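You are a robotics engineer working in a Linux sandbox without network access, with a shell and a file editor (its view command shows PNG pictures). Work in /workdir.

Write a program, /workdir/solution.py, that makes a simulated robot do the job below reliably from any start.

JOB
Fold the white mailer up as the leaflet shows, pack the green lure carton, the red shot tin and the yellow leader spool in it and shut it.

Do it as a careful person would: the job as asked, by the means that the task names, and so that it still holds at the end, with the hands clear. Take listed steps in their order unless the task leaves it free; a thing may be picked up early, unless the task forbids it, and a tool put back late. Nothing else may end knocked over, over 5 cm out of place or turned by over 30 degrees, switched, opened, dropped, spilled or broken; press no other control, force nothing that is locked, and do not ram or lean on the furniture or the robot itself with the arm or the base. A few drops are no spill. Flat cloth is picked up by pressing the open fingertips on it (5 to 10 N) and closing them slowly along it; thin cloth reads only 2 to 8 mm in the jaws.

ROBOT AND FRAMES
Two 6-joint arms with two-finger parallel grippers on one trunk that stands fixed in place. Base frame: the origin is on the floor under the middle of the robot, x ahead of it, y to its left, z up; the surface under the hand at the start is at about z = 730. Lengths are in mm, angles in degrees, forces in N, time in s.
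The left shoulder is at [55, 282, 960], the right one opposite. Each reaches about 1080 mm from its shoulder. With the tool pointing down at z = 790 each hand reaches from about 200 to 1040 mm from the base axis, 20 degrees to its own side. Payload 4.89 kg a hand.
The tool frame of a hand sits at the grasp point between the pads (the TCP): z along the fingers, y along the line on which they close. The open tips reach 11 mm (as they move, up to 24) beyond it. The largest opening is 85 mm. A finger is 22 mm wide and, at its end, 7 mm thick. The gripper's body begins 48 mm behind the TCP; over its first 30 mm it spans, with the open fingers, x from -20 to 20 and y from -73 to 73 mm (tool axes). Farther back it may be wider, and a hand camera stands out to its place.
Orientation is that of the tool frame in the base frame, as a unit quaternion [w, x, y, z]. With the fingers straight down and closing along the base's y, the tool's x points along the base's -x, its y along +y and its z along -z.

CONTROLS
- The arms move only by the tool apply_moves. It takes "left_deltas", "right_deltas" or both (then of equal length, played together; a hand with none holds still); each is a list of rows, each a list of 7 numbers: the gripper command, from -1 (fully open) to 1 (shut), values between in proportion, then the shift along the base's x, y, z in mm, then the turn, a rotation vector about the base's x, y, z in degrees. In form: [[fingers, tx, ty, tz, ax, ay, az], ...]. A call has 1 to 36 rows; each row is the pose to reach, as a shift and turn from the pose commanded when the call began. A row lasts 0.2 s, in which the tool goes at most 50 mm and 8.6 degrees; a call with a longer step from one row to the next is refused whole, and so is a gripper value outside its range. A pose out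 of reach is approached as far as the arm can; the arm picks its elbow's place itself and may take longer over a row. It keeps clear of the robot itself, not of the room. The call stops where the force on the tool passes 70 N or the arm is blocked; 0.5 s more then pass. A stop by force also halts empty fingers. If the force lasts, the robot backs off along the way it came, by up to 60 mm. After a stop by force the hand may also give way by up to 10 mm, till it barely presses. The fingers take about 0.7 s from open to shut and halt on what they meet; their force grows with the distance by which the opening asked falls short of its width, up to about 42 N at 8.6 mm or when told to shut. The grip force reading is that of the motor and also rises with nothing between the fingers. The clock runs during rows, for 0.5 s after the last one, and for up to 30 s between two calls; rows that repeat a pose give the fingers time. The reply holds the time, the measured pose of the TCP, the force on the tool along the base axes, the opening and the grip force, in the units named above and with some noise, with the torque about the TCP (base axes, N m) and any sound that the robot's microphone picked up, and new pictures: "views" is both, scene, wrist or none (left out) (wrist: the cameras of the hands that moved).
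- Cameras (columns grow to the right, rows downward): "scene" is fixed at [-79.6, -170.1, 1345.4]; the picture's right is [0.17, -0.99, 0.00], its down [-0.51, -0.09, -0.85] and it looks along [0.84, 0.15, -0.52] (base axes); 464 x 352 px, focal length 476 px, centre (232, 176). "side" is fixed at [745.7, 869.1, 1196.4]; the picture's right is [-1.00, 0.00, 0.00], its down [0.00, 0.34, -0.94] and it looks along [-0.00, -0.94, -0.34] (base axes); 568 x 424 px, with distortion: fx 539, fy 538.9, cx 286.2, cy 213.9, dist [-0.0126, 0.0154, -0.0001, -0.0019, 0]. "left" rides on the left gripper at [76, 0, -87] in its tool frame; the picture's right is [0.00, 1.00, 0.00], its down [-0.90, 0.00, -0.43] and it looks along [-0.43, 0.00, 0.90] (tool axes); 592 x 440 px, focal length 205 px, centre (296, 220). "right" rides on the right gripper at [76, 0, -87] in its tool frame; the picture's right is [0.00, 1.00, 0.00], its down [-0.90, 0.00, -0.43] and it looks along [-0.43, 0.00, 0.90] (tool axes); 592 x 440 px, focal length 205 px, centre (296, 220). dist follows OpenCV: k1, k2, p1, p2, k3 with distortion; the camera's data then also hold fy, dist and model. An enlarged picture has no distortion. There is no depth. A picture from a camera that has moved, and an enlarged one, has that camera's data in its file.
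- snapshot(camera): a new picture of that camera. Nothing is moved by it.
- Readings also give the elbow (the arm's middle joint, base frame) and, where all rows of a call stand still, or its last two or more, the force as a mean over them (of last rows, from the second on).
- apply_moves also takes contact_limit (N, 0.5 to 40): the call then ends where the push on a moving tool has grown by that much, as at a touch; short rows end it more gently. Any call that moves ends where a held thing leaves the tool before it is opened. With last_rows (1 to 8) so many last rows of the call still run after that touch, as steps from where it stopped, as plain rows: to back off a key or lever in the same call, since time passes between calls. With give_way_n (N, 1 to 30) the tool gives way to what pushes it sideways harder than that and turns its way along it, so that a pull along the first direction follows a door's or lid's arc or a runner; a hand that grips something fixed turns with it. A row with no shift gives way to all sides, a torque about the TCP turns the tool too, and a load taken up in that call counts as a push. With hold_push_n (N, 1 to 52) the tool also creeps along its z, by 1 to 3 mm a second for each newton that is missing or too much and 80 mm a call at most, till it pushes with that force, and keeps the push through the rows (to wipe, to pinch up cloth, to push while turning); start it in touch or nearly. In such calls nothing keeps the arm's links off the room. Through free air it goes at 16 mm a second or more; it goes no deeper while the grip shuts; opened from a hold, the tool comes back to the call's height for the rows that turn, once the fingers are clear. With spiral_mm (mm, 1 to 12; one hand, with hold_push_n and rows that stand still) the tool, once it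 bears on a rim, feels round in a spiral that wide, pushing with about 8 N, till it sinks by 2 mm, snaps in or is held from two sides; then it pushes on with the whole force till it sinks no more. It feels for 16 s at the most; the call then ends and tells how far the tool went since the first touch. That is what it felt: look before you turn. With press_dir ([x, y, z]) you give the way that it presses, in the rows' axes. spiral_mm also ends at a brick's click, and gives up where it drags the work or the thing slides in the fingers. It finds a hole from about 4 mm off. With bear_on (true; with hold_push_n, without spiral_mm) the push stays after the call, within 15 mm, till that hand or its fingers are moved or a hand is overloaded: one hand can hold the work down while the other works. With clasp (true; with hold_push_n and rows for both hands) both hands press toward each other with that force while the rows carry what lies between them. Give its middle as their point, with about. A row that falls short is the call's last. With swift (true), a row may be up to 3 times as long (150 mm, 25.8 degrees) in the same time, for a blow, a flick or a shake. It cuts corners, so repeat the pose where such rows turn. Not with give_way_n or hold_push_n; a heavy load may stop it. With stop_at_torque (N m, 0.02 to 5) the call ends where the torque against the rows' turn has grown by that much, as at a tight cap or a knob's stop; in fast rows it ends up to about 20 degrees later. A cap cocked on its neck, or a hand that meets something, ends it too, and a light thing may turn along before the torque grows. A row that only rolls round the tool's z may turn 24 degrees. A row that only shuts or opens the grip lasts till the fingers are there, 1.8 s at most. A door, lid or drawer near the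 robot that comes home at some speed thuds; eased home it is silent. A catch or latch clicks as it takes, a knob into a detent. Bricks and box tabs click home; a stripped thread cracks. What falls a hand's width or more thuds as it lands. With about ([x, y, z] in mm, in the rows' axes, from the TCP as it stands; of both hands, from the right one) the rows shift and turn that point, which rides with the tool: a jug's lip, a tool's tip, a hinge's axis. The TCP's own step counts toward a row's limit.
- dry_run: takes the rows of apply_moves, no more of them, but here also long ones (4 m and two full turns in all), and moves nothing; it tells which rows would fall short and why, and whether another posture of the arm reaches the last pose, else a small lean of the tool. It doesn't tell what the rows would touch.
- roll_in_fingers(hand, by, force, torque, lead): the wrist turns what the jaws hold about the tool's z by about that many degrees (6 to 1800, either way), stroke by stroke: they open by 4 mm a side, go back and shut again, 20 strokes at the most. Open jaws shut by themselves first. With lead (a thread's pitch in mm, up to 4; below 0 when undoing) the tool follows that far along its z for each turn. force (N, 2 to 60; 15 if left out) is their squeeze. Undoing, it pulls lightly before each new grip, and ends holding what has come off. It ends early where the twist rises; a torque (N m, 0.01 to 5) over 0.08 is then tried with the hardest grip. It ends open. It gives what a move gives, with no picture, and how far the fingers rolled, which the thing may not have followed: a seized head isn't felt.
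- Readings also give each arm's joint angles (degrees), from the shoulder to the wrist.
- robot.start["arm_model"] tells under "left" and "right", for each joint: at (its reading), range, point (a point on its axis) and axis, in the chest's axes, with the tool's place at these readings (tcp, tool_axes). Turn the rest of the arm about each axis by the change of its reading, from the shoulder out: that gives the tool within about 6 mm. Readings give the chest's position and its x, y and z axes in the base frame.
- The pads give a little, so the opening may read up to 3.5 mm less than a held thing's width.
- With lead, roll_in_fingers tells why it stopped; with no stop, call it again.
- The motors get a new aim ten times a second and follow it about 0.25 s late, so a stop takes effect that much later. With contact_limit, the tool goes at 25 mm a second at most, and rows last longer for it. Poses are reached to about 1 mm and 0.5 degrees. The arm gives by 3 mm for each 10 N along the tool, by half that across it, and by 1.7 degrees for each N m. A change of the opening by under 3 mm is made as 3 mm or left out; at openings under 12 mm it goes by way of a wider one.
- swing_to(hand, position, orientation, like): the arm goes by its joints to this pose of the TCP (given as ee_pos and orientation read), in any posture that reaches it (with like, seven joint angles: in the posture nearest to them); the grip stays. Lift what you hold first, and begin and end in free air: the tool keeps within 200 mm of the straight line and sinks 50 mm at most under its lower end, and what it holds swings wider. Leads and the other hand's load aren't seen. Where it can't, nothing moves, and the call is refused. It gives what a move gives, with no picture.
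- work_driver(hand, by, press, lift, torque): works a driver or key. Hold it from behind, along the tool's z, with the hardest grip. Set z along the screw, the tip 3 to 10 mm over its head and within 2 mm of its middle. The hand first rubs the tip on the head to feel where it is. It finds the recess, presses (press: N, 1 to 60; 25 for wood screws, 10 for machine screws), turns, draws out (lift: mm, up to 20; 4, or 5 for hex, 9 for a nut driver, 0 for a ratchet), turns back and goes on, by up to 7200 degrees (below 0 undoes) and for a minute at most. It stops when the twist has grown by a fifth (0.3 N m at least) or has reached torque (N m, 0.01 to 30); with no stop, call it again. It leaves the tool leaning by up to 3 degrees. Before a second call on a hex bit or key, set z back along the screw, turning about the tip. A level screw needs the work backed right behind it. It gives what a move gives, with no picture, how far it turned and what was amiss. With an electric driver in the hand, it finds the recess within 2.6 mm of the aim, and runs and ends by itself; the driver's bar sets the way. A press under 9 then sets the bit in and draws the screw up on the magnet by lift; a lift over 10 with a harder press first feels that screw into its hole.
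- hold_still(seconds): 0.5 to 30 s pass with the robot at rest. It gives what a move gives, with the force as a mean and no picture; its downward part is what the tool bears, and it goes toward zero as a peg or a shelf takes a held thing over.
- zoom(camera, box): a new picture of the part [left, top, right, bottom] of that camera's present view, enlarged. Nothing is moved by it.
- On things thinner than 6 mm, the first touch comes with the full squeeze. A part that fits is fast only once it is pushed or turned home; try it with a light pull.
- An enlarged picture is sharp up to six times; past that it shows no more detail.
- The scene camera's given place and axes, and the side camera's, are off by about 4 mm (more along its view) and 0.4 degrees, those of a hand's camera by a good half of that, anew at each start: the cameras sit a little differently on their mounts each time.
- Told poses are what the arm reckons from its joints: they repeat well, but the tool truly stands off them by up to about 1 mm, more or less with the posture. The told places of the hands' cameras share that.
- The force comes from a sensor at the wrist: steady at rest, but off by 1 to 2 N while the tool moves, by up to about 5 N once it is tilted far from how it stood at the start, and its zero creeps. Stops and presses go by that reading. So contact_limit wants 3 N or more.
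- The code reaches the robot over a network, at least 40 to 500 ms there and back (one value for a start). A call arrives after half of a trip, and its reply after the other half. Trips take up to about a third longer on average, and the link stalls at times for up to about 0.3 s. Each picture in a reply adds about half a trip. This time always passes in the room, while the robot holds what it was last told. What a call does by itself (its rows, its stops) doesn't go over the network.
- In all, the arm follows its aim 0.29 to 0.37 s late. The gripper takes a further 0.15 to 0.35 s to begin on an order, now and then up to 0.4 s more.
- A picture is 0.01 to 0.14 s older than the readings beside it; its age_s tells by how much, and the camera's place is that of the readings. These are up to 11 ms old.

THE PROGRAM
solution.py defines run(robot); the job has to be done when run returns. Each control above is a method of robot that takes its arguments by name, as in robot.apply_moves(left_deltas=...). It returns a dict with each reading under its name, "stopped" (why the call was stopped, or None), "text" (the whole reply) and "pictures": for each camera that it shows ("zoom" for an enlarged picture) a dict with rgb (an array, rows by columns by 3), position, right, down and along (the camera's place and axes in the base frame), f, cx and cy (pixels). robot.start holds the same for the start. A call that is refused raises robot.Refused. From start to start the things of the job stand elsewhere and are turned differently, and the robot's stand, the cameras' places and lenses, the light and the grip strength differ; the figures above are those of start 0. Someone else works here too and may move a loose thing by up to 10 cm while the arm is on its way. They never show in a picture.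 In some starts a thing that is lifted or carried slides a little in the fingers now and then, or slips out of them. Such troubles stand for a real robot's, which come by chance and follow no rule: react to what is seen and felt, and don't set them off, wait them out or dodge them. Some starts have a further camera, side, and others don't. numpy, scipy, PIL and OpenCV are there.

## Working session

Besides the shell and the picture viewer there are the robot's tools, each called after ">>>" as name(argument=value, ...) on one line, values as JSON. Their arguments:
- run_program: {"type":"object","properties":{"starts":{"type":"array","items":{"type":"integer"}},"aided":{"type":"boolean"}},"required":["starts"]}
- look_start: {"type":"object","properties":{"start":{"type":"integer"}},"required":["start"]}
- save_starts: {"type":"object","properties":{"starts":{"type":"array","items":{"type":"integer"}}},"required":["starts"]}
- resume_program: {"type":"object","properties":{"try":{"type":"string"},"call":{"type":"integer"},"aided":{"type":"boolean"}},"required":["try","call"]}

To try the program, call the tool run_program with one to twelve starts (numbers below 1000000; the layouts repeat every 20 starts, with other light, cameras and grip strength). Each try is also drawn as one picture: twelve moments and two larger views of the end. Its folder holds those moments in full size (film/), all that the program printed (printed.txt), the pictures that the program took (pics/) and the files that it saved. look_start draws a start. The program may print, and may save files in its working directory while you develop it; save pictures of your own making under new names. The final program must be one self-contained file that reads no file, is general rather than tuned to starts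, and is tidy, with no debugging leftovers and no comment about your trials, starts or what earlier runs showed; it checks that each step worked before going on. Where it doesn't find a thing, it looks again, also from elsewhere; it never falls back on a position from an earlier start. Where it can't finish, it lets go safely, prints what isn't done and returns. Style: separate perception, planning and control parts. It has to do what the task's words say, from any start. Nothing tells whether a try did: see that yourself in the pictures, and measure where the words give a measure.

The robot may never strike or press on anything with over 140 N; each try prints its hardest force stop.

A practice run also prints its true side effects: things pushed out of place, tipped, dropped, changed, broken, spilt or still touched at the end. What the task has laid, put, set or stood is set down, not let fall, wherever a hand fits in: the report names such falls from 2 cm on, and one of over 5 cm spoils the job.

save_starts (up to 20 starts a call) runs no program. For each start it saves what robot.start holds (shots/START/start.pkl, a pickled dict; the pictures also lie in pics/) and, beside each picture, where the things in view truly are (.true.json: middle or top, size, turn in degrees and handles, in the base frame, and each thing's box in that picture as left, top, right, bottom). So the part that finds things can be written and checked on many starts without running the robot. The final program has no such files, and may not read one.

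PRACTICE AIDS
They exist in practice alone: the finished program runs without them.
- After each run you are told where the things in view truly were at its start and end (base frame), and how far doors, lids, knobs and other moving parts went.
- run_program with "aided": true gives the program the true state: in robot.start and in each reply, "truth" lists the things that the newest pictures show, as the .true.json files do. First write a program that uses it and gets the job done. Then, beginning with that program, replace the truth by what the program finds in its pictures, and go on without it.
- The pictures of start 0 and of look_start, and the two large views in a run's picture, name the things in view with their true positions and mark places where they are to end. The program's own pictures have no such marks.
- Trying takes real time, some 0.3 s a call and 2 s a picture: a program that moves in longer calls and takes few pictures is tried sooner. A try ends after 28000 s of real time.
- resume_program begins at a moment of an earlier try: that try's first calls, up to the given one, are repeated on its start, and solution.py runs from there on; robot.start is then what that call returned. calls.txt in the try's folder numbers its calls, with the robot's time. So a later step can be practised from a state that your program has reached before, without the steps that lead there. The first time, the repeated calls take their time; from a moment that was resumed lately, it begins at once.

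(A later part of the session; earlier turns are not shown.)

>>> run_program(starts=[38,21,22,25,27,28,29,30], aided=true)

```text
start 38: the program ran to its end; ended at 385 s after 208 calls; force stops 0; side effects: none; picture: runs/050_start38/film.png
truly, at the start (base frame, mm): white mailer middle [362.0, 234.0, 731.0], turned -104.0 degrees; green lure carton middle [320.0, 570.0, 738.0], turned 169.0 degrees; white mailer inside top [366.0, 233.0, 733.0], turned -104.0 degrees; red shot tin middle [433.0, 619.0, 738.0], turned -45.0 degrees; yellow leader spool middle [316.0, 650.0, 738.0], turned 95.0 degrees; white mailer right lid wing middle [507.0, 90.0, 731.0], turned to 0.0 degrees (shut 90.0, open 0.0); white mailer right back ear middle [419.0, 102.0, 731.0], turned to 0.0 degrees (shut 90.0, open 0.0); white mailer right wall top middle [324.0, 79.0, 731.0], turned to 0.0 degrees (shut 90.0, open 0.0); white mailer lid middle [532.0, 193.0, 731.0], turned to -0.0 degrees (shut 90.0, open 0.0); white mailer right outer wall middle [332.0, 113.0, 731.0], turned to -0.0 degrees (shut 90.0, open 0.0); white mailer right inner wall middle [316.0, 46.0, 731.0], turned to 0.0 degrees (shut 90.0, open 0.0); white mailer back wall middle [448.0, 213.0, 731.0], turned to -0.0 degrees (shut 90.0, open 0.0); white mailer tuck flap middle [612.0, 173.0, 731.0], turned to -0.0 degrees (shut 90.0, open 0.0); white mailer right front ear middle [251.0, 143.0, 731.0], turned to -0.0 degrees (shut 90.0, open 0.0); white mailer left lid wing middle [557.0, 295.0, 731.0], turned to 0.0 degrees (shut 90.0, open 0.0); white mailer left back ear middle [474.0, 325.0, 731.0], turned to 0.0 degrees (shut 90.0, open 0.0)
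truly, at the end (base frame, mm): white mailer middle [459.0, 96.0, 731.0], turned -138.0 degrees; green lure carton middle [460.0, 98.0, 741.0], turned 42.0 degrees; white mailer inside top [462.0, 93.0, 733.0], turned -138.0 degrees; red shot tin middle [461.0, 99.0, 758.0], turned -138.0 degrees; yellow leader spool middle [460.0, 97.0, 774.0], turned -42.0 degrees; white mailer left wall top middle [526.0, 157.0, 794.0], turned to 91.1 degrees (shut 90.0, open 0.0); white mailer right wall top middle [392.0, 36.0, 795.0], turned to 89.0 degrees (shut 90.0, open 0.0); white mailer left front ear middle [505.0, 180.0, 762.0], turned to 89.5 degrees (shut 90.0, open 0.0); white mailer left lid wing middle [519.0, 150.0, 770.0], turned to 94.2 degrees (shut 90.0, open 0.0); white mailer left outer wall middle [529.0, 159.0, 763.0], turned to 89.6 degrees (shut 90.0, open 0.0); white mailer left inner wall middle [523.0, 154.0, 763.0], turned to 88.2 degrees (shut 90.0, open 0.0); white mailer right back ear middle [413.0, 13.0, 761.0], turned to 89.5 degrees (shut 90.0, open 0.0); white mailer right outer wall middle [390.0, 33.0, 763.0], turned to 89.6 degrees (shut 90.0, open 0.0); white mailer right lid wing middle [400.0, 42.0, 770.0], turned to 93.9 degrees (shut 90.0, open 0.0); white mailer left back ear middle [547.0, 134.0, 761.0], turned to 89.5 degrees (shut 90.0, open 0.0); white mailer right inner wall middle [395.0, 38.0, 764.0], turned to 90.3 degrees (shut 90.0, open 0.0)
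truly, parts that move: white mailer right lid wing turns from 90 (shut) to 0 (open) degrees: 0 at the start, 0 to 94.2 on the way, 93.9 at the end; white mailer right back ear turns from 90 (shut) to 0 (open) degrees: 0 at the start, -75.4 to 92 on the way, 89.5 at the end; white mailer right wall top turns from 90 (shut) to 0 (open) degrees: 0 at the start, 0 to 98.6 on the way, 89 at the end; white mailer lid turns from 90 (shut) to 0 (open) degrees: -0 at the start, -77.7 to 90.6 on the way, 90.6 at the end; white mailer right outer wall turns from 90 (shut) to 0 (open) degrees: -0 at the start, -0 to 90.4 on the way, 89.6 at the end; white mailer right inner wall turns from 90 (shut) to 0 (open) degrees: 0 at the start, 0 to 100.2 on the way, 90.3 at the end; white mailer back wall turns from 90 (shut) to 0 (open) degrees: -0 at the start, -0.1 to 162.2 on the way, 91.1 at the end; white mailer tuck flap turns from 90 (shut) to 0 (open) degrees: -0 at the start, -0.2 to 113.8 on the way, 89 at the end
   look185 reckon[0. 0. 0.] | vision[-2.9 -0.  -1.3] LW95(94) li2(3) a0.79
   look194 reckon[0. 0. 0.] | vision[-1.7  3.8  0.3] li10(11) RW93(94) a0.80
0@0 1@6 2@40 3@49 4@65 5@74 6@83 7@92 8@101 9@109 10@120 11@137 12@154 13@171 14@185 15@194 16@197
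END 208 384.9

start 21: the program ran to its end; ended at 338 s after 175 calls; force stops 0; side effects: none; picture: runs/050_start21/film.png
truly, at the start (base frame, mm): white mailer middle [587.0, -100.0, 731.0], turned -142.0 degrees; green lure carton middle [795.0, 124.0, 738.0], turned -48.0 degrees; white mailer inside top [590.0, -103.0, 733.0], turned -142.0 degrees; red shot tin middle [840.0, 220.0, 738.0], turned -64.0 degrees; yellow leader spool middle [948.0, 307.0, 738.0], turned 15.0 degrees; white mailer right lid wing middle [612.0, -303.0, 731.0], turned to 0.0 degrees (shut 90.0, open 0.0); white mailer lid middle [695.0, -237.0, 731.0], turned to -0.0 degrees (shut 90.0, open 0.0); white mailer right back ear middle [550.0, -239.0, 731.0], turned to 0.0 degrees (shut 90.0, open 0.0); white mailer back wall middle [642.0, -169.0, 731.0], turned to -0.0 degrees (shut 90.0, open 0.0); white mailer tuck flap middle [746.0, -303.0, 731.0], turned to -0.0 degrees (shut 90.0, open 0.0); white mailer right outer wall middle [489.0, -177.0, 731.0], turned to -0.0 degrees (shut 90.0, open 0.0); white mailer left front ear middle [625.0, 39.0, 731.0], turned to -0.0 degrees (shut 90.0, open 0.0); white mailer left lid wing middle [778.0, -173.0, 731.0], turned to 0.0 degrees (shut 90.0, open 0.0); white mailer right wall top middle [461.0, -198.0, 731.0], turned to 0.0 degrees (shut 90.0, open 0.0); white mailer right inner wall middle [434.0, -219.0, 731.0], turned to 0.0 degrees (shut 90.0, open 0.0); white mailer left back ear middle [731.0, -97.0, 731.0], turned to 0.0 degrees (shut 90.0, open 0.0)
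truly, at the end (base frame, mm): white mailer middle [585.0, -38.0, 731.0], turned -142.0 degrees; green lure carton middle [585.0, -39.0, 741.0], turned -142.0 degrees; white mailer inside top [588.0, -41.0, 733.0], turned -142.0 degrees; red shot tin middle [584.0, -39.0, 758.0], turned -143.0 degrees; yellow leader spool middle [948.0, 307.0, 738.0], turned 15.0 degrees; white mailer right lid wing middle [559.0, -176.0, 838.0], turned to 1.0 degrees (shut 90.0, open 0.0); white mailer right wall top middle [514.0, -94.0, 795.0], turned to 90.1 degrees (shut 90.0, open 0.0); white mailer tuck flap middle [674.0, -152.0, 901.0], turned to 0.6 degrees (shut 90.0, open 0.0); white mailer right back ear middle [534.0, -119.0, 762.0], turned to 89.5 degrees (shut 90.0, open 0.0); white mailer right outer wall middle [511.0, -96.0, 763.0], turned to 89.6 degrees (shut 90.0, open 0.0); white mailer lid middle [642.0, -111.0, 837.0], turned to -38.2 degrees (shut 90.0, open 0.0); white mailer right inner wall middle [517.0, -91.0, 764.0], turned to 89.2 degrees (shut 90.0, open 0.0); white mailer right front ear middle [495.0, -68.0, 762.0], turned to 89.5 degrees (shut 90.0, open 0.0); white mailer back wall middle [620.0, -83.0, 763.0], turned to 89.1 degrees (shut 90.0, open 0.0); leaflet middle [1029.0, 20.0, 863.0], turned -135.0 degrees; white mailer front wall middle [550.0, 7.0, 763.0], turned to 89.3 degrees (shut 90.0, open 0.0)
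truly, parts that move: white mailer right lid wing turns from 90 (shut) to 0 (open) degrees: 0 at the start, 0 to 1.1 on the way, 1 at the end; white mailer lid turns from 90 (shut) to 0 (open) degrees: -0 at the start, -77.4 to 2.1 on the way, -38.2 at the end; white mailer right back ear turns from 90 (shut) to 0 (open) degrees: 0 at the start, -75.2 to 93.4 on the way, 89.5 at the end; white mailer back wall turns from 90 (shut) to 0 (open) degrees: -0 at the start, -0.1 to 162.2 on the way, 89.1 at the end; white mailer tuck flap turns from 90 (shut) to 0 (open) degrees: -0 at the start, -0 to 1 on the way, 0.6 at the end; white mailer right outer wall turns from 90 (shut) to 0 (open) degrees: -0 at the start, -0 to 90.4 on the way, 89.6 at the end; white mailer left front ear turns from 90 (shut) to 0 (open) degrees: -0 at the start, -0 to 90.1 on the way, 89.5 at the end; white mailer left lid wing turns from 90 (shut) to 0 (open) degrees: 0 at the start, 0 to 1.4 on the way, 1.3 at the end
FAILED packing the yellow leader spool 146 Failure('it could not be grasped') ['<lambda>:1207', 'pack:1527', 'take:1510']
   now [0.7 0.3 0.4] li-38 RBE90 ba89 RO90 RT90 RI89 RFE90 fr89 [78.1, 85.1]
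FAILED packing the yellow leader spool 172 Failure('it could not be grasped') ['<lambda>:1207', 'pack:1527', 'take:1510']
   now [0.7 0.3 0.4] li-38 RBE90 ba89 RO90 RT90 RI89 RFE90 fr89 [78.1, 85.1]
0@0 1@6 2@17 3@26 4@42 5@48 6@58 7@67 8@73 9@80 10@91 11@108 12@125

start 22: the program ran to its end; ended at 397 s after 184 calls; force stops 0; side effects: none; picture: runs/050_start22/film.png
truly, at the start (base frame, mm): white mailer middle [551.0, -189.0, 731.0], turned -144.0 degrees; green lure carton middle [924.0, 117.0, 738.0], turned 107.0 degrees; white mailer inside top [553.0, -193.0, 733.0], turned -144.0 degrees; red shot tin middle [795.0, 83.0, 738.0], turned 6.0 degrees; yellow leader spool middle [804.0, -35.0, 738.0], turned 124.0 degrees; white mailer back wall middle [603.0, -261.0, 731.0], turned to -0.0 degrees (shut 90.0, open 0.0); white mailer lid middle [654.0, -330.0, 731.0], turned to -0.0 degrees (shut 90.0, open 0.0); white mailer right lid wing middle [569.0, -393.0, 731.0], turned to 0.0 degrees (shut 90.0, open 0.0); white mailer right back ear middle [509.0, -327.0, 731.0], turned to 0.0 degrees (shut 90.0, open 0.0); white mailer left lid wing middle [739.0, -268.0, 731.0], turned to 0.0 degrees (shut 90.0, open 0.0); white mailer left back ear middle [695.0, -192.0, 731.0], turned to 0.0 degrees (shut 90.0, open 0.0); white mailer tuck flap middle [703.0, -397.0, 731.0], turned to -0.0 degrees (shut 90.0, open 0.0); white mailer right outer wall middle [450.0, -263.0, 731.0], turned to -0.0 degrees (shut 90.0, open 0.0); white mailer left outer wall middle [652.0, -116.0, 731.0], turned to -0.0 degrees (shut 90.0, open 0.0); white mailer right wall top middle [422.0, -284.0, 731.0], turned to 0.0 degrees (shut 90.0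, open 0.0); white mailer front wall middle [499.0, -119.0, 731.0], turned to 0.0 degrees (shut 90.0, open 0.0)
truly, at the end (base frame, mm): white mailer middle [552.0, -132.0, 731.0], turned -142.0 degrees; green lure carton middle [550.0, -133.0, 741.0], turned 38.0 degrees; white mailer inside top [554.0, -135.0, 733.0], turned -142.0 degrees; red shot tin middle [553.0, -130.0, 758.0], turned 37.0 degrees; yellow leader spool middle [552.0, -133.0, 774.0], turned 161.0 degrees; white mailer left wall top middle [623.0, -76.0, 795.0], turned to 87.4 degrees (shut 90.0, open 0.0); white mailer right wall top middle [480.0, -187.0, 794.0], turned to 90.5 degrees (shut 90.0, open 0.0); white mailer left front ear middle [603.0, -51.0, 762.0], turned to 89.5 degrees (shut 90.0, open 0.0); white mailer left lid wing middle [615.0, -83.0, 770.0], turned to 94.1 degrees (shut 90.0, open 0.0); white mailer left outer wall middle [625.0, -74.0, 763.0], turned to 89.6 degrees (shut 90.0, open 0.0); white mailer left inner wall middle [620.0, -79.0, 764.0], turned to 92.0 degrees (shut 90.0, open 0.0); white mailer right back ear middle [499.0, -211.0, 761.0], turned to 89.5 degrees (shut 90.0, open 0.0); white mailer right outer wall middle [478.0, -189.0, 763.0], turned to 89.6 degrees (shut 90.0, open 0.0); white mailer right lid wing middle [488.0, -182.0, 770.0], turned to 93.8 degrees (shut 90.0, open 0.0); white mailer right inner wall middle [483.0, -185.0, 763.0], turned to 88.8 degrees (shut 90.0, open 0.0); white mailer left back ear middle [642.0, -101.0, 761.0], turned to 89.5 degrees (shut 90.0, open 0.0)
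truly, parts that move: white mailer back wall turns from 90 (shut) to 0 (open) degrees: -0 at the start, -0.1 to 161.9 on the way, 91.2 at the end; white mailer lid turns from 90 (shut) to 0 (open) degrees: -0 at the start, -76.9 to 90.5 on the way, 90.5 at the end; white mailer right lid wing turns from 90 (shut) to 0 (open) degrees: 0 at the start, 0 to 94.1 on the way, 93.8 at the end; white mailer right back ear turns from 90 (shut) to 0 (open) degrees: 0 at the start, -74.3 to 92 on the way, 89.5 at the end; white mailer left lid wing turns from 90 (shut) to 0 (open) degrees: 0 at the start, 0 to 94.2 on the way, 94.1 at the end; white mailer left back ear turns from 90 (shut) to 0 (open) degrees: 0 at the start, -74.3 to 92.2 on the way, 89.5 at the end; white mailer tuck flap turns from 90 (shut) to 0 (open) degrees: -0 at the start, -0 to 115.8 on the way, 89.1 at the end; white mailer right outer wall turns from 90 (shut) to 0 (open) degrees: -0 at the start, -0 to 90.5 on the way, 89.6 at the end
   look86 reckon[-0.2  0.1 -0. ] | vision[-0.9  0.6 -0.1] li-31(-38) a0.81
   look90 reckon[-1.   0.3  0.1] | vision[-0.8  0.4  0.3] li-32(-38) a0.81
0@0 1@6 2@17 3@26 4@41 5@50 6@57 7@66 8@75 9@83 10@94 11@113 12@130 13@147 14@161 15@170 16@173
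END 184 396.2

start 25: the program ran to its end; ended at 419 s after 196 calls; force stops 0; side effects: none; picture: runs/050_start25/film.png
truly, at the start (base frame, mm): white mailer middle [672.0, -99.0, 731.0], turned -139.0 degrees; green lure carton middle [911.0, 47.0, 738.0], turned -42.0 degrees; white mailer inside top [674.0, -102.0, 733.0], turned -139.0 degrees; red shot tin middle [997.0, 63.0, 738.0], turned -123.0 degrees; yellow leader spool middle [983.0, 170.0, 738.0], turned 99.0 degrees; white mailer right back ear middle [641.0, -240.0, 731.0], turned to 0.0 degrees (shut 90.0, open 0.0); white mailer right outer wall middle [577.0, -180.0, 731.0], turned to -0.0 degrees (shut 90.0, open 0.0); white mailer right wall top middle [550.0, -203.0, 731.0], turned to 0.0 degrees (shut 90.0, open 0.0); white mailer right inner wall middle [524.0, -226.0, 731.0], turned to 0.0 degrees (shut 90.0, open 0.0); white mailer right lid wing middle [706.0, -300.0, 731.0], turned to 0.0 degrees (shut 90.0, open 0.0); white mailer back wall middle [729.0, -166.0, 731.0], turned to -0.0 degrees (shut 90.0, open 0.0); white mailer right front ear middle [528.0, -108.0, 731.0], turned to -0.0 degrees (shut 90.0, open 0.0); white mailer lid middle [785.0, -231.0, 731.0], turned to -0.0 degrees (shut 90.0, open 0.0); white mailer front wall middle [615.0, -32.0, 731.0], turned to -0.0 degrees (shut 90.0, open 0.0); white mailer tuck flap middle [839.0, -294.0, 731.0], turned to -0.0 degrees (shut 90.0, open 0.0); white mailer left back ear middle [815.0, -90.0, 731.0], turned to 0.0 degrees (shut 90.0, open 0.0)
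truly, at the end (base frame, mm): white mailer middle [575.0, -169.0, 731.0], turned -134.0 degrees; green lure carton middle [574.0, -169.0, 741.0], turned -135.0 degrees; white mailer inside top [578.0, -172.0, 733.0], turned -134.0 degrees; red shot tin middle [577.0, -171.0, 758.0], turned -133.0 degrees; yellow leader spool middle [576.0, -169.0, 774.0], turned 145.0 degrees; white mailer left wall top middle [637.0, -104.0, 795.0], turned to 87.1 degrees (shut 90.0, open 0.0); white mailer right wall top middle [512.0, -234.0, 795.0], turned to 89.1 degrees (shut 90.0, open 0.0); white mailer left front ear middle [615.0, -82.0, 762.0], turned to 89.5 degrees (shut 90.0, open 0.0); white mailer left lid wing middle [631.0, -112.0, 770.0], turned to 94.2 degrees (shut 90.0, open 0.0); white mailer left outer wall middle [640.0, -102.0, 763.0], turned to 89.6 degrees (shut 90.0, open 0.0); white mailer left inner wall middle [635.0, -107.0, 764.0], turned to 92.3 degrees (shut 90.0, open 0.0); white mailer right back ear middle [534.0, -255.0, 761.0], turned to 89.5 degrees (shut 90.0, open 0.0); white mailer right outer wall middle [510.0, -236.0, 763.0], turned to 89.6 degrees (shut 90.0, open 0.0); white mailer right lid wing middle [519.0, -227.0, 770.0], turned to 93.9 degrees (shut 90.0, open 0.0); white mailer left back ear middle [660.0, -126.0, 761.0], turned to 89.5 degrees (shut 90.0, open 0.0); white mailer right inner wall middle [515.0, -231.0, 764.0], turned to 90.3 degrees (shut 90.0, open 0.0)
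truly, parts that move: white mailer right back ear turns from 90 (shut) to 0 (open) degrees: 0 at the start, -76.5 to 93 on the way, 89.5 at the end; white mailer right outer wall turns from 90 (shut) to 0 (open) degrees: -0 at the start, -0 to 90.5 on the way, 89.6 at the end; white mailer right wall top turns from 90 (shut) to 0 (open) degrees: 0 at the start, 0 to 99.1 on the way, 89.1 at the end; white mailer right inner wall turns from 90 (shut) to 0 (open) degrees: 0 at the start, 0 to 95.5 on the way, 90.3 at the end; white mailer right lid wing turns from 90 (shut) to 0 (open) degrees: 0 at the start, 0 to 94.1 on the way, 93.9 at the end; white mailer back wall turns from 90 (shut) to 0 (open) degrees: -0 at the start, -0.1 to 162.5 on the way, 91.1 at the end; white mailer right front ear turns from 90 (shut) to 0 (open) degrees: -0 at the start, -0 to 93.4 on the way, 89.5 at the end; white mailer lid turns from 90 (shut) to 0 (open) degrees: -0 at the start, -77.6 to 90.5 on the way, 90.5 at the end
   !118 stopped in row 7 (left hand): the held thing left the tool; the commanded pose is now the measured one
FAILED packing the red shot tin 118 Failure('it slipped from the fingers') ['<lambda>:1207', 'pack:1530', 'carry:1517']
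   now [-0.6  0.1 -0.3] RBE90 RO90 RT89 RI90 RFE90 li-39 LBE90 LO90 [53.3, 84.7]
0@0 1@6 2@17 3@26 4@42 5@48 6@55 7@64 8@73 9@82 10@93 11@110 12@142 13@159 14@173 15@182 16@185
END 196 417.5

start 27: the program ran to its end; ended at 446 s after 182 calls; force stops 0; side effects: none; picture: runs/050_start27/film.png
truly, at the start (base frame, mm): white mailer middle [621.0, -210.0, 731.0], turned -138.0 degrees; green lure carton middle [818.0, 62.0, 738.0], turned 112.0 degrees; white mailer inside top [624.0, -213.0, 733.0], turned -138.0 degrees; red shot tin middle [917.0, 183.0, 738.0], turned 143.0 degrees; yellow leader spool middle [691.0, 45.0, 738.0], turned 57.0 degrees; white mailer right wall top middle [503.0, -318.0, 731.0], turned to -0.0 degrees (shut 90.0, open 0.0); white mailer right outer wall middle [529.0, -294.0, 731.0], turned to -0.0 degrees (shut 90.0, open 0.0); white mailer right inner wall middle [477.0, -340.0, 731.0], turned to 0.0 degrees (shut 90.0, open 0.0); white mailer right back ear middle [594.0, -352.0, 731.0], turned to 0.0 degrees (shut 90.0, open 0.0); white mailer right front ear middle [478.0, -223.0, 731.0], turned to -0.0 degrees (shut 90.0, open 0.0); white mailer right lid wing middle [660.0, -411.0, 731.0], turned to 0.0 degrees (shut 90.0, open 0.0); white mailer back wall middle [680.0, -276.0, 731.0], turned to -0.0 degrees (shut 90.0, open 0.0); white mailer front wall middle [563.0, -145.0, 731.0], turned to 0.0 degrees (shut 90.0, open 0.0); white mailer lid middle [738.0, -340.0, 731.0], turned to -0.0 degrees (shut 90.0, open 0.0); white mailer left back ear middle [765.0, -198.0, 731.0], turned to 0.0 degrees (shut 90.0, open 0.0); white mailer left outer wall middle [714.0, -127.0, 731.0],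 turned to -0.0 degrees (shut 90.0, open 0.0)
truly, at the end (base frame, mm): white mailer middle [536.0, -157.0, 731.0], turned -142.0 degrees; green lure carton middle [536.0, -158.0, 741.0], turned 38.0 degrees; white mailer inside top [539.0, -160.0, 733.0], turned -142.0 degrees; red shot tin middle [536.0, -158.0, 758.0], turned 37.0 degrees; yellow leader spool middle [538.0, -157.0, 774.0], turned 95.0 degrees; white mailer left wall top middle [608.0, -102.0, 795.0], turned to 81.9 degrees (shut 90.0, open 0.0); white mailer right wall top middle [465.0, -212.0, 794.0], turned to 91.5 degrees (shut 90.0, open 0.0); white mailer left front ear middle [588.0, -77.0, 762.0], turned to 89.5 degrees (shut 90.0, open 0.0); white mailer left lid wing middle [600.0, -109.0, 769.0], turned to 94.2 degrees (shut 90.0, open 0.0); white mailer left outer wall middle [610.0, -100.0, 763.0], turned to 89.6 degrees (shut 90.0, open 0.0); white mailer left inner wall middle [605.0, -104.0, 764.0], turned to 97.3 degrees (shut 90.0, open 0.0); white mailer right back ear middle [484.0, -236.0, 761.0], turned to 89.5 degrees (shut 90.0, open 0.0); white mailer right outer wall middle [462.0, -214.0, 763.0], turned to 89.6 degrees (shut 90.0, open 0.0); white mailer right lid wing middle [473.0, -207.0, 769.0], turned to 93.8 degrees (shut 90.0, open 0.0); white mailer right inner wall middle [468.0, -210.0, 763.0], turned to 87.9 degrees (shut 90.0, open 0.0); white mailer left back ear middle [627.0, -127.0, 761.0], turned to 89.5 degrees (shut 90.0, open 0.0)
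truly, parts that move: white mailer right wall top turns from 90 (shut) to 0 (open) degrees: -0 at the start, -0 to 98.5 on the way, 91.5 at the end; white mailer right outer wall turns from 90 (shut) to 0 (open) degrees: -0 at the start, -0 to 90.5 on the way, 89.6 at the end; white mailer right inner wall turns from 90 (shut) to 0 (open) degrees: 0 at the start, 0 to 103.1 on the way, 87.9 at the end; white mailer right back ear turns from 90 (shut) to 0 (open) degrees: 0 at the start, -74.3 to 92.7 on the way, 89.5 at the end; white mailer right front ear turns from 90 (shut) to 0 (open) degrees: -0 at the start, -0 to 92.5 on the way, 89.5 at the end; white mailer right lid wing turns from 90 (shut) to 0 (open) degrees: 0 at the start, 0 to 94.1 on the way, 93.8 at the end; white mailer back wall turns from 90 (shut) to 0 (open) degrees: -0 at the start, -0.1 to 161.9 on the way, 91.2 at the end; white mailer front wall turns from 90 (shut) to 0 (open) degrees: 0 at the start, 0 to 91.1 on the way, 89.2 at the end
   look159 reckon[0. 0. 0.] | vision[-1.9 -5.2 -0.6] LW97(94) li0(-0) a0.79
0@0 1@6 2@17 3@26 4@41 5@50 6@58 7@67 8@76 9@83 10@94 11@111 12@128 13@145 14@159 15@168 16@171
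END 182 444.1

start 28: the program ran to its end; ended at 365 s after 181 calls; force stops 0; side effects: none; picture: runs/050_start28/film.png
truly, at the start (base frame, mm): white mailer middle [605.0, -201.0, 731.0], turned -134.0 degrees; green lure carton middle [949.0, 183.0, 738.0], turned 179.0 degrees; white mailer inside top [608.0, -203.0, 733.0], turned -134.0 degrees; red shot tin middle [863.0, 59.0, 738.0], turned -102.0 degrees; yellow leader spool middle [767.0, 84.0, 738.0], turned -142.0 degrees; white mailer right back ear middle [587.0, -343.0, 731.0], turned to 0.0 degrees (shut 90.0, open 0.0); white mailer right lid wing middle [656.0, -398.0, 731.0], turned to 0.0 degrees (shut 90.0, open 0.0); white mailer right outer wall middle [518.0, -290.0, 731.0], turned to -0.0 degrees (shut 90.0, open 0.0); white mailer right wall top middle [493.0, -315.0, 731.0], turned to -0.0 degrees (shut 90.0, open 0.0); white mailer right inner wall middle [469.0, -339.0, 731.0], turned to 0.0 degrees (shut 90.0, open 0.0); white mailer back wall middle [668.0, -262.0, 731.0], turned to -0.0 degrees (shut 90.0, open 0.0); white mailer lid middle [730.0, -323.0, 731.0], turned to -0.0 degrees (shut 90.0, open 0.0); white mailer right front ear middle [463.0, -222.0, 731.0], turned to -0.0 degrees (shut 90.0, open 0.0); white mailer tuck flap middle [789.0, -381.0, 731.0], turned to -0.0 degrees (shut 90.0, open 0.0); white mailer front wall middle [543.0, -139.0, 731.0], turned to 0.0 degrees (shut 90.0, open 0.0); white mailer left back ear middle [748.0, -179.0, 731.0], turned to 0.0 degrees (shut 90.0, open 0.0)
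truly, at the end (base frame, mm): white mailer middle [585.0, -107.0, 731.0], turned -142.0 degrees; green lure carton middle [585.0, -105.0, 741.0], turned -143.0 degrees; white mailer inside top [588.0, -110.0, 733.0], turned -142.0 degrees; red shot tin middle [585.0, -106.0, 758.0], turned -143.0 degrees; yellow leader spool middle [585.0, -108.0, 774.0], turned -105.0 degrees; white mailer left wall top middle [656.0, -52.0, 795.0], turned to 90.1 degrees (shut 90.0, open 0.0); white mailer right wall top middle [514.0, -163.0, 795.0], turned to 90.2 degrees (shut 90.0, open 0.0); white mailer left front ear middle [636.0, -27.0, 762.0], turned to 89.5 degrees (shut 90.0, open 0.0); white mailer left lid wing middle [649.0, -58.0, 770.0], turned to 94.2 degrees (shut 90.0, open 0.0); white mailer left outer wall middle [659.0, -50.0, 763.0], turned to 89.6 degrees (shut 90.0, open 0.0); white mailer left inner wall middle [653.0, -54.0, 764.0], turned to 89.3 degrees (shut 90.0, open 0.0); white mailer right back ear middle [533.0, -187.0, 761.0], turned to 89.5 degrees (shut 90.0, open 0.0); white mailer right outer wall middle [511.0, -165.0, 763.0], turned to 89.6 degrees (shut 90.0, open 0.0); white mailer right lid wing middle [522.0, -157.0, 770.0], turned to 94.0 degrees (shut 90.0, open 0.0); white mailer left back ear middle [675.0, -76.0, 761.0], turned to 89.5 degrees (shut 90.0, open 0.0); white mailer right inner wall middle [517.0, -161.0, 764.0], turned to 89.1 degrees (shut 90.0, open 0.0)
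truly, parts that move: white mailer right back ear turns from 90 (shut) to 0 (open) degrees: 0 at the start, -75.5 to 91.5 on the way, 89.5 at the end; white mailer right lid wing turns from 90 (shut) to 0 (open) degrees: 0 at the start, 0 to 94.2 on the way, 94 at the end; white mailer right outer wall turns from 90 (shut) to 0 (open) degrees: -0 at the start, -0 to 90.4 on the way, 89.6 at the end; white mailer right wall top turns from 90 (shut) to 0 (open) degrees: -0 at the start, -0 to 98.7 on the way, 90.2 at the end; white mailer right inner wall turns from 90 (shut) to 0 (open) degrees: 0 at the start, 0 to 105.6 on the way, 89.1 at the end; white mailer back wall turns from 90 (shut) to 0 (open) degrees: -0 at the start, -0.1 to 162.3 on the way, 91.2 at the end; white mailer lid turns from 90 (shut) to 0 (open) degrees: -0 at the start, -77 to 90.5 on the way, 90.5 at the end; white mailer right front ear turns from 90 (shut) to 0 (open) degrees: -0 at the start, -0 to 92 on the way, 89.5 at the end
   look45 reckon[ 0.8 -0.8 -0.6] | vision[ 1.2 -0.5 -0.6] ba86(87) li-32(-39) a0.81
   look158 reckon[0. 0. 0.] | vision[-3.4 -1.5 -1.3] LW94(94) li2(2) a0.81
0@0 1@6 2@17 3@26 4@42 5@51 6@59 7@68 8@74 9@82 10@93 11@110 12@127 13@144 14@158 15@167 16@170
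END 181 364.4

start 29: the program ran to its end; ended at 362 s after 180 calls; force stops 0; side effects: none; picture: runs/050_start29/film.png
truly, at the start (base frame, mm): white mailer middle [524.0, -110.0, 731.0], turned -129.0 degrees; green lure carton middle [796.0, 165.0, 738.0], turned 24.0 degrees; white mailer inside top [527.0, -112.0, 733.0], turned -129.0 degrees; red shot tin middle [891.0, 283.0, 738.0], turned -89.0 degrees; yellow leader spool middle [842.0, 57.0, 738.0], turned 61.0 degrees; white mailer lid middle [660.0, -219.0, 731.0], turned to -0.0 degrees (shut 90.0, open 0.0); white mailer tuck flap middle [724.0, -271.0, 731.0], turned to -0.0 degrees (shut 90.0, open 0.0); white mailer back wall middle [593.0, -165.0, 731.0], turned to -0.0 degrees (shut 90.0, open 0.0); white mailer right lid wing middle [594.0, -301.0, 731.0], turned to 0.0 degrees (shut 90.0, open 0.0); white mailer left lid wing middle [726.0, -138.0, 731.0], turned to 0.0 degrees (shut 90.0, open 0.0); white mailer right back ear middle [519.0, -253.0, 731.0], turned to 0.0 degrees (shut 90.0, open 0.0); white mailer left back ear middle [664.0, -75.0, 731.0], turned to 0.0 degrees (shut 90.0, open 0.0); white mailer right outer wall middle [445.0, -207.0, 731.0], turned to -0.0 degrees (shut 90.0, open 0.0); white mailer left outer wall middle [603.0, -12.0, 731.0], turned to -0.0 degrees (shut 90.0, open 0.0); white mailer right wall top middle [424.0, -234.0, 731.0], turned to -0.0 degrees (shut 90.0, open 0.0); white mailer left wall top middle [625.0, 15.0, 731.0], turned to 0.0 degrees (shut 90.0, open 0.0)
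truly, at the end (base frame, mm): white mailer middle [525.0, -88.0, 731.0], turned -141.0 degrees; green lure carton middle [524.0, -89.0, 741.0], turned 39.0 degrees; white mailer inside top [528.0, -92.0, 733.0], turned -141.0 degrees; red shot tin middle [525.0, -89.0, 758.0], turned -140.0 degrees; yellow leader spool middle [527.0, -89.0, 774.0], turned 100.0 degrees; white mailer left wall top middle [595.0, -31.0, 795.0], turned to 89.0 degrees (shut 90.0, open 0.0); white mailer right wall top middle [456.0, -146.0, 795.0], turned to 89.5 degrees (shut 90.0, open 0.0); white mailer left front ear middle [575.0, -7.0, 762.0], turned to 89.5 degrees (shut 90.0, open 0.0); white mailer left lid wing middle [588.0, -38.0, 769.0], turned to 94.1 degrees (shut 90.0, open 0.0); white mailer left outer wall middle [598.0, -29.0, 763.0], turned to 89.6 degrees (shut 90.0, open 0.0); white mailer left inner wall middle [592.0, -34.0, 764.0], turned to 90.3 degrees (shut 90.0, open 0.0); white mailer right back ear middle [475.0, -169.0, 761.0], turned to 89.5 degrees (shut 90.0, open 0.0); white mailer right outer wall middle [453.0, -148.0, 763.0], turned to 89.6 degrees (shut 90.0, open 0.0); white mailer right lid wing middle [464.0, -140.0, 769.0], turned to 94.1 degrees (shut 90.0, open 0.0); white mailer left back ear middle [615.0, -55.0, 761.0], turned to 89.5 degrees (shut 90.0, open 0.0); white mailer right inner wall middle [459.0, -143.0, 764.0], turned to 89.8 degrees (shut 90.0, open 0.0)
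truly, parts that move: white mailer lid turns from 90 (shut) to 0 (open) degrees: -0 at the start, -76.7 to 90.9 on the way, 90.9 at the end; white mailer tuck flap turns from 90 (shut) to 0 (open) degrees: -0 at the start, -0 to 113.4 on the way, 88.7 at the end; white mailer back wall turns from 90 (shut) to 0 (open) degrees: -0 at the start, -0.1 to 161.7 on the way, 91.2 at the end; white mailer right lid wing turns from 90 (shut) to 0 (open) degrees: 0 at the start, 0 to 94.4 on the way, 94.1 at the end; white mailer left lid wing turns from 90 (shut) to 0 (open) degrees: 0 at the start, 0 to 94.3 on the way, 94.1 at the end; white mailer right back ear turns from 90 (shut) to 0 (open) degrees: 0 at the start, -73 to 92.9 on the way, 89.5 at the end; white mailer left back ear turns from 90 (shut) to 0 (open) degrees: 0 at the start, -73 to 92.6 on the way, 89.5 at the end; white mailer right outer wall turns from 90 (shut) to 0 (open) degrees: -0 at the start, -0 to 90.4 on the way, 89.6 at the end
   look41 reckon[-0.2  0.1 -0. ] | vision[-0.1  0.3  0.1] ba84(84) li-31(-37) a0.89
   look44 reckon[0.  0.7 0.1] | vision[0.1 0.8 0.2] ba83(83) li-30(-37) a0.88
0@0 1@6 2@17 3@26 4@41 5@50 6@58 7@67 8@73 9@81 10@92 11@109 12@126 13@143 14@157 15@166 16@169
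END 180 361.3

start 30: the program ran to its end; ended at 371 s after 181 calls; force stops 0; side effects: none; picture: runs/050_start30/film.png
truly, at the start (base frame, mm): white mailer middle [560.0, -176.0, 731.0], turned -148.0 degrees; green lure carton middle [661.0, 51.0, 738.0], turned 156.0 degrees; white mailer inside top [562.0, -179.0, 733.0], turned -148.0 degrees; red shot tin middle [877.0, 109.0, 738.0], turned 12.0 degrees; yellow leader spool middle [805.0, 176.0, 738.0], turned 34.0 degrees; white mailer lid middle [653.0, -323.0, 731.0], turned to -0.0 degrees (shut 90.0, open 0.0); white mailer back wall middle [607.0, -250.0, 731.0], turned to -0.0 degrees (shut 90.0, open 0.0); white mailer right lid wing middle [564.0, -380.0, 731.0], turned to 0.0 degrees (shut 90.0, open 0.0); white mailer right back ear middle [509.0, -310.0, 731.0], turned to 0.0 degrees (shut 90.0, open 0.0); white mailer tuck flap middle [697.0, -393.0, 731.0], turned to -0.0 degrees (shut 90.0, open 0.0); white mailer left lid wing middle [742.0, -267.0, 731.0], turned to 0.0 degrees (shut 90.0, open 0.0); white mailer left back ear middle [703.0, -187.0, 731.0], turned to 0.0 degrees (shut 90.0, open 0.0); white mailer right outer wall middle [454.0, -243.0, 731.0], turned to -0.0 degrees (shut 90.0, open 0.0); white mailer right wall top middle [425.0, -261.0, 731.0], turned to 0.0 degrees (shut 90.0, open 0.0); white mailer left outer wall middle [665.0, -109.0, 731.0], turned to -0.0 degrees (shut 90.0, open 0.0); white mailer right inner wall middle [396.0, -280.0, 731.0], turned to 0.0 degrees (shut 90.0, open 0.0)
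truly, at the end (base frame, mm): white mailer middle [507.0, -123.0, 731.0], turned -141.0 degrees; green lure carton middle [509.0, -122.0, 741.0], turned -141.0 degrees; white mailer inside top [510.0, -126.0, 733.0], turned -141.0 degrees; red shot tin middle [508.0, -123.0, 758.0], turned 39.0 degrees; yellow leader spool middle [507.0, -124.0, 774.0], turned 73.0 degrees; white mailer left wall top middle [577.0, -66.0, 795.0], turned to 87.1 degrees (shut 90.0, open 0.0); white mailer right wall top middle [438.0, -181.0, 795.0], turned to 89.8 degrees (shut 90.0, open 0.0); white mailer left front ear middle [557.0, -42.0, 762.0], turned to 89.5 degrees (shut 90.0, open 0.0); white mailer left lid wing middle [570.0, -73.0, 770.0], turned to 94.0 degrees (shut 90.0, open 0.0); white mailer left outer wall middle [580.0, -64.0, 763.0], turned to 89.6 degrees (shut 90.0, open 0.0); white mailer left inner wall middle [574.0, -69.0, 764.0], turned to 92.3 degrees (shut 90.0, open 0.0); white mailer right back ear middle [457.0, -204.0, 761.0], turned to 89.5 degrees (shut 90.0, open 0.0); white mailer right outer wall middle [435.0, -183.0, 763.0], turned to 89.6 degrees (shut 90.0, open 0.0); white mailer right lid wing middle [446.0, -175.0, 770.0], turned to 94.1 degrees (shut 90.0, open 0.0); white mailer right inner wall middle [441.0, -178.0, 764.0], turned to 89.5 degrees (shut 90.0, open 0.0); white mailer left back ear middle [597.0, -90.0, 761.0], turned to 89.5 degrees (shut 90.0, open 0.0)
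truly, parts that move: white mailer lid turns from 90 (shut) to 0 (open) degrees: -0 at the start, -77.8 to 90.6 on the way, 90.6 at the end; white mailer back wall turns from 90 (shut) to 0 (open) degrees: -0 at the start, -0 to 162.3 on the way, 91.2 at the end; white mailer right lid wing turns from 90 (shut) to 0 (open) degrees: 0 at the start, 0 to 94.4 on the way, 94.1 at the end; white mailer right back ear turns from 90 (shut) to 0 (open) degrees: 0 at the start, -75.4 to 93.6 on the way, 89.5 at the end; white mailer tuck flap turns from 90 (shut) to 0 (open) degrees: -0 at the start, -0.5 to 112.8 on the way, 89 at the end; white mailer left lid wing turns from 90 (shut) to 0 (open) degrees: 0 at the start, 0 to 94.3 on the way, 94 at the end; white mailer left back ear turns from 90 (shut) to 0 (open) degrees: 0 at the start, -75.4 to 92.9 on the way, 89.5 at the end; white mailer right outer wall turns from 90 (shut) to 0 (open) degrees: -0 at the start, -0 to 90.4 on the way, 89.6 at the end
   look44 reckon[-0.2  0.6 -0. ] | vision[-0.3  1.2  0.2] ba83(84) li-30(-38) a0.86
   look167 reckon[-0.9 -5.1 -0.6] | vision[ 0.8  0.6 -0.1] li12(12) RW96(94) a0.83
0@0 1@6 2@17 3@26 4@41 5@50 6@57 7@66 8@75 9@82 10@93 11@110 12@127 13@144 14@158 15@167 16@170
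END 181 369.9
```

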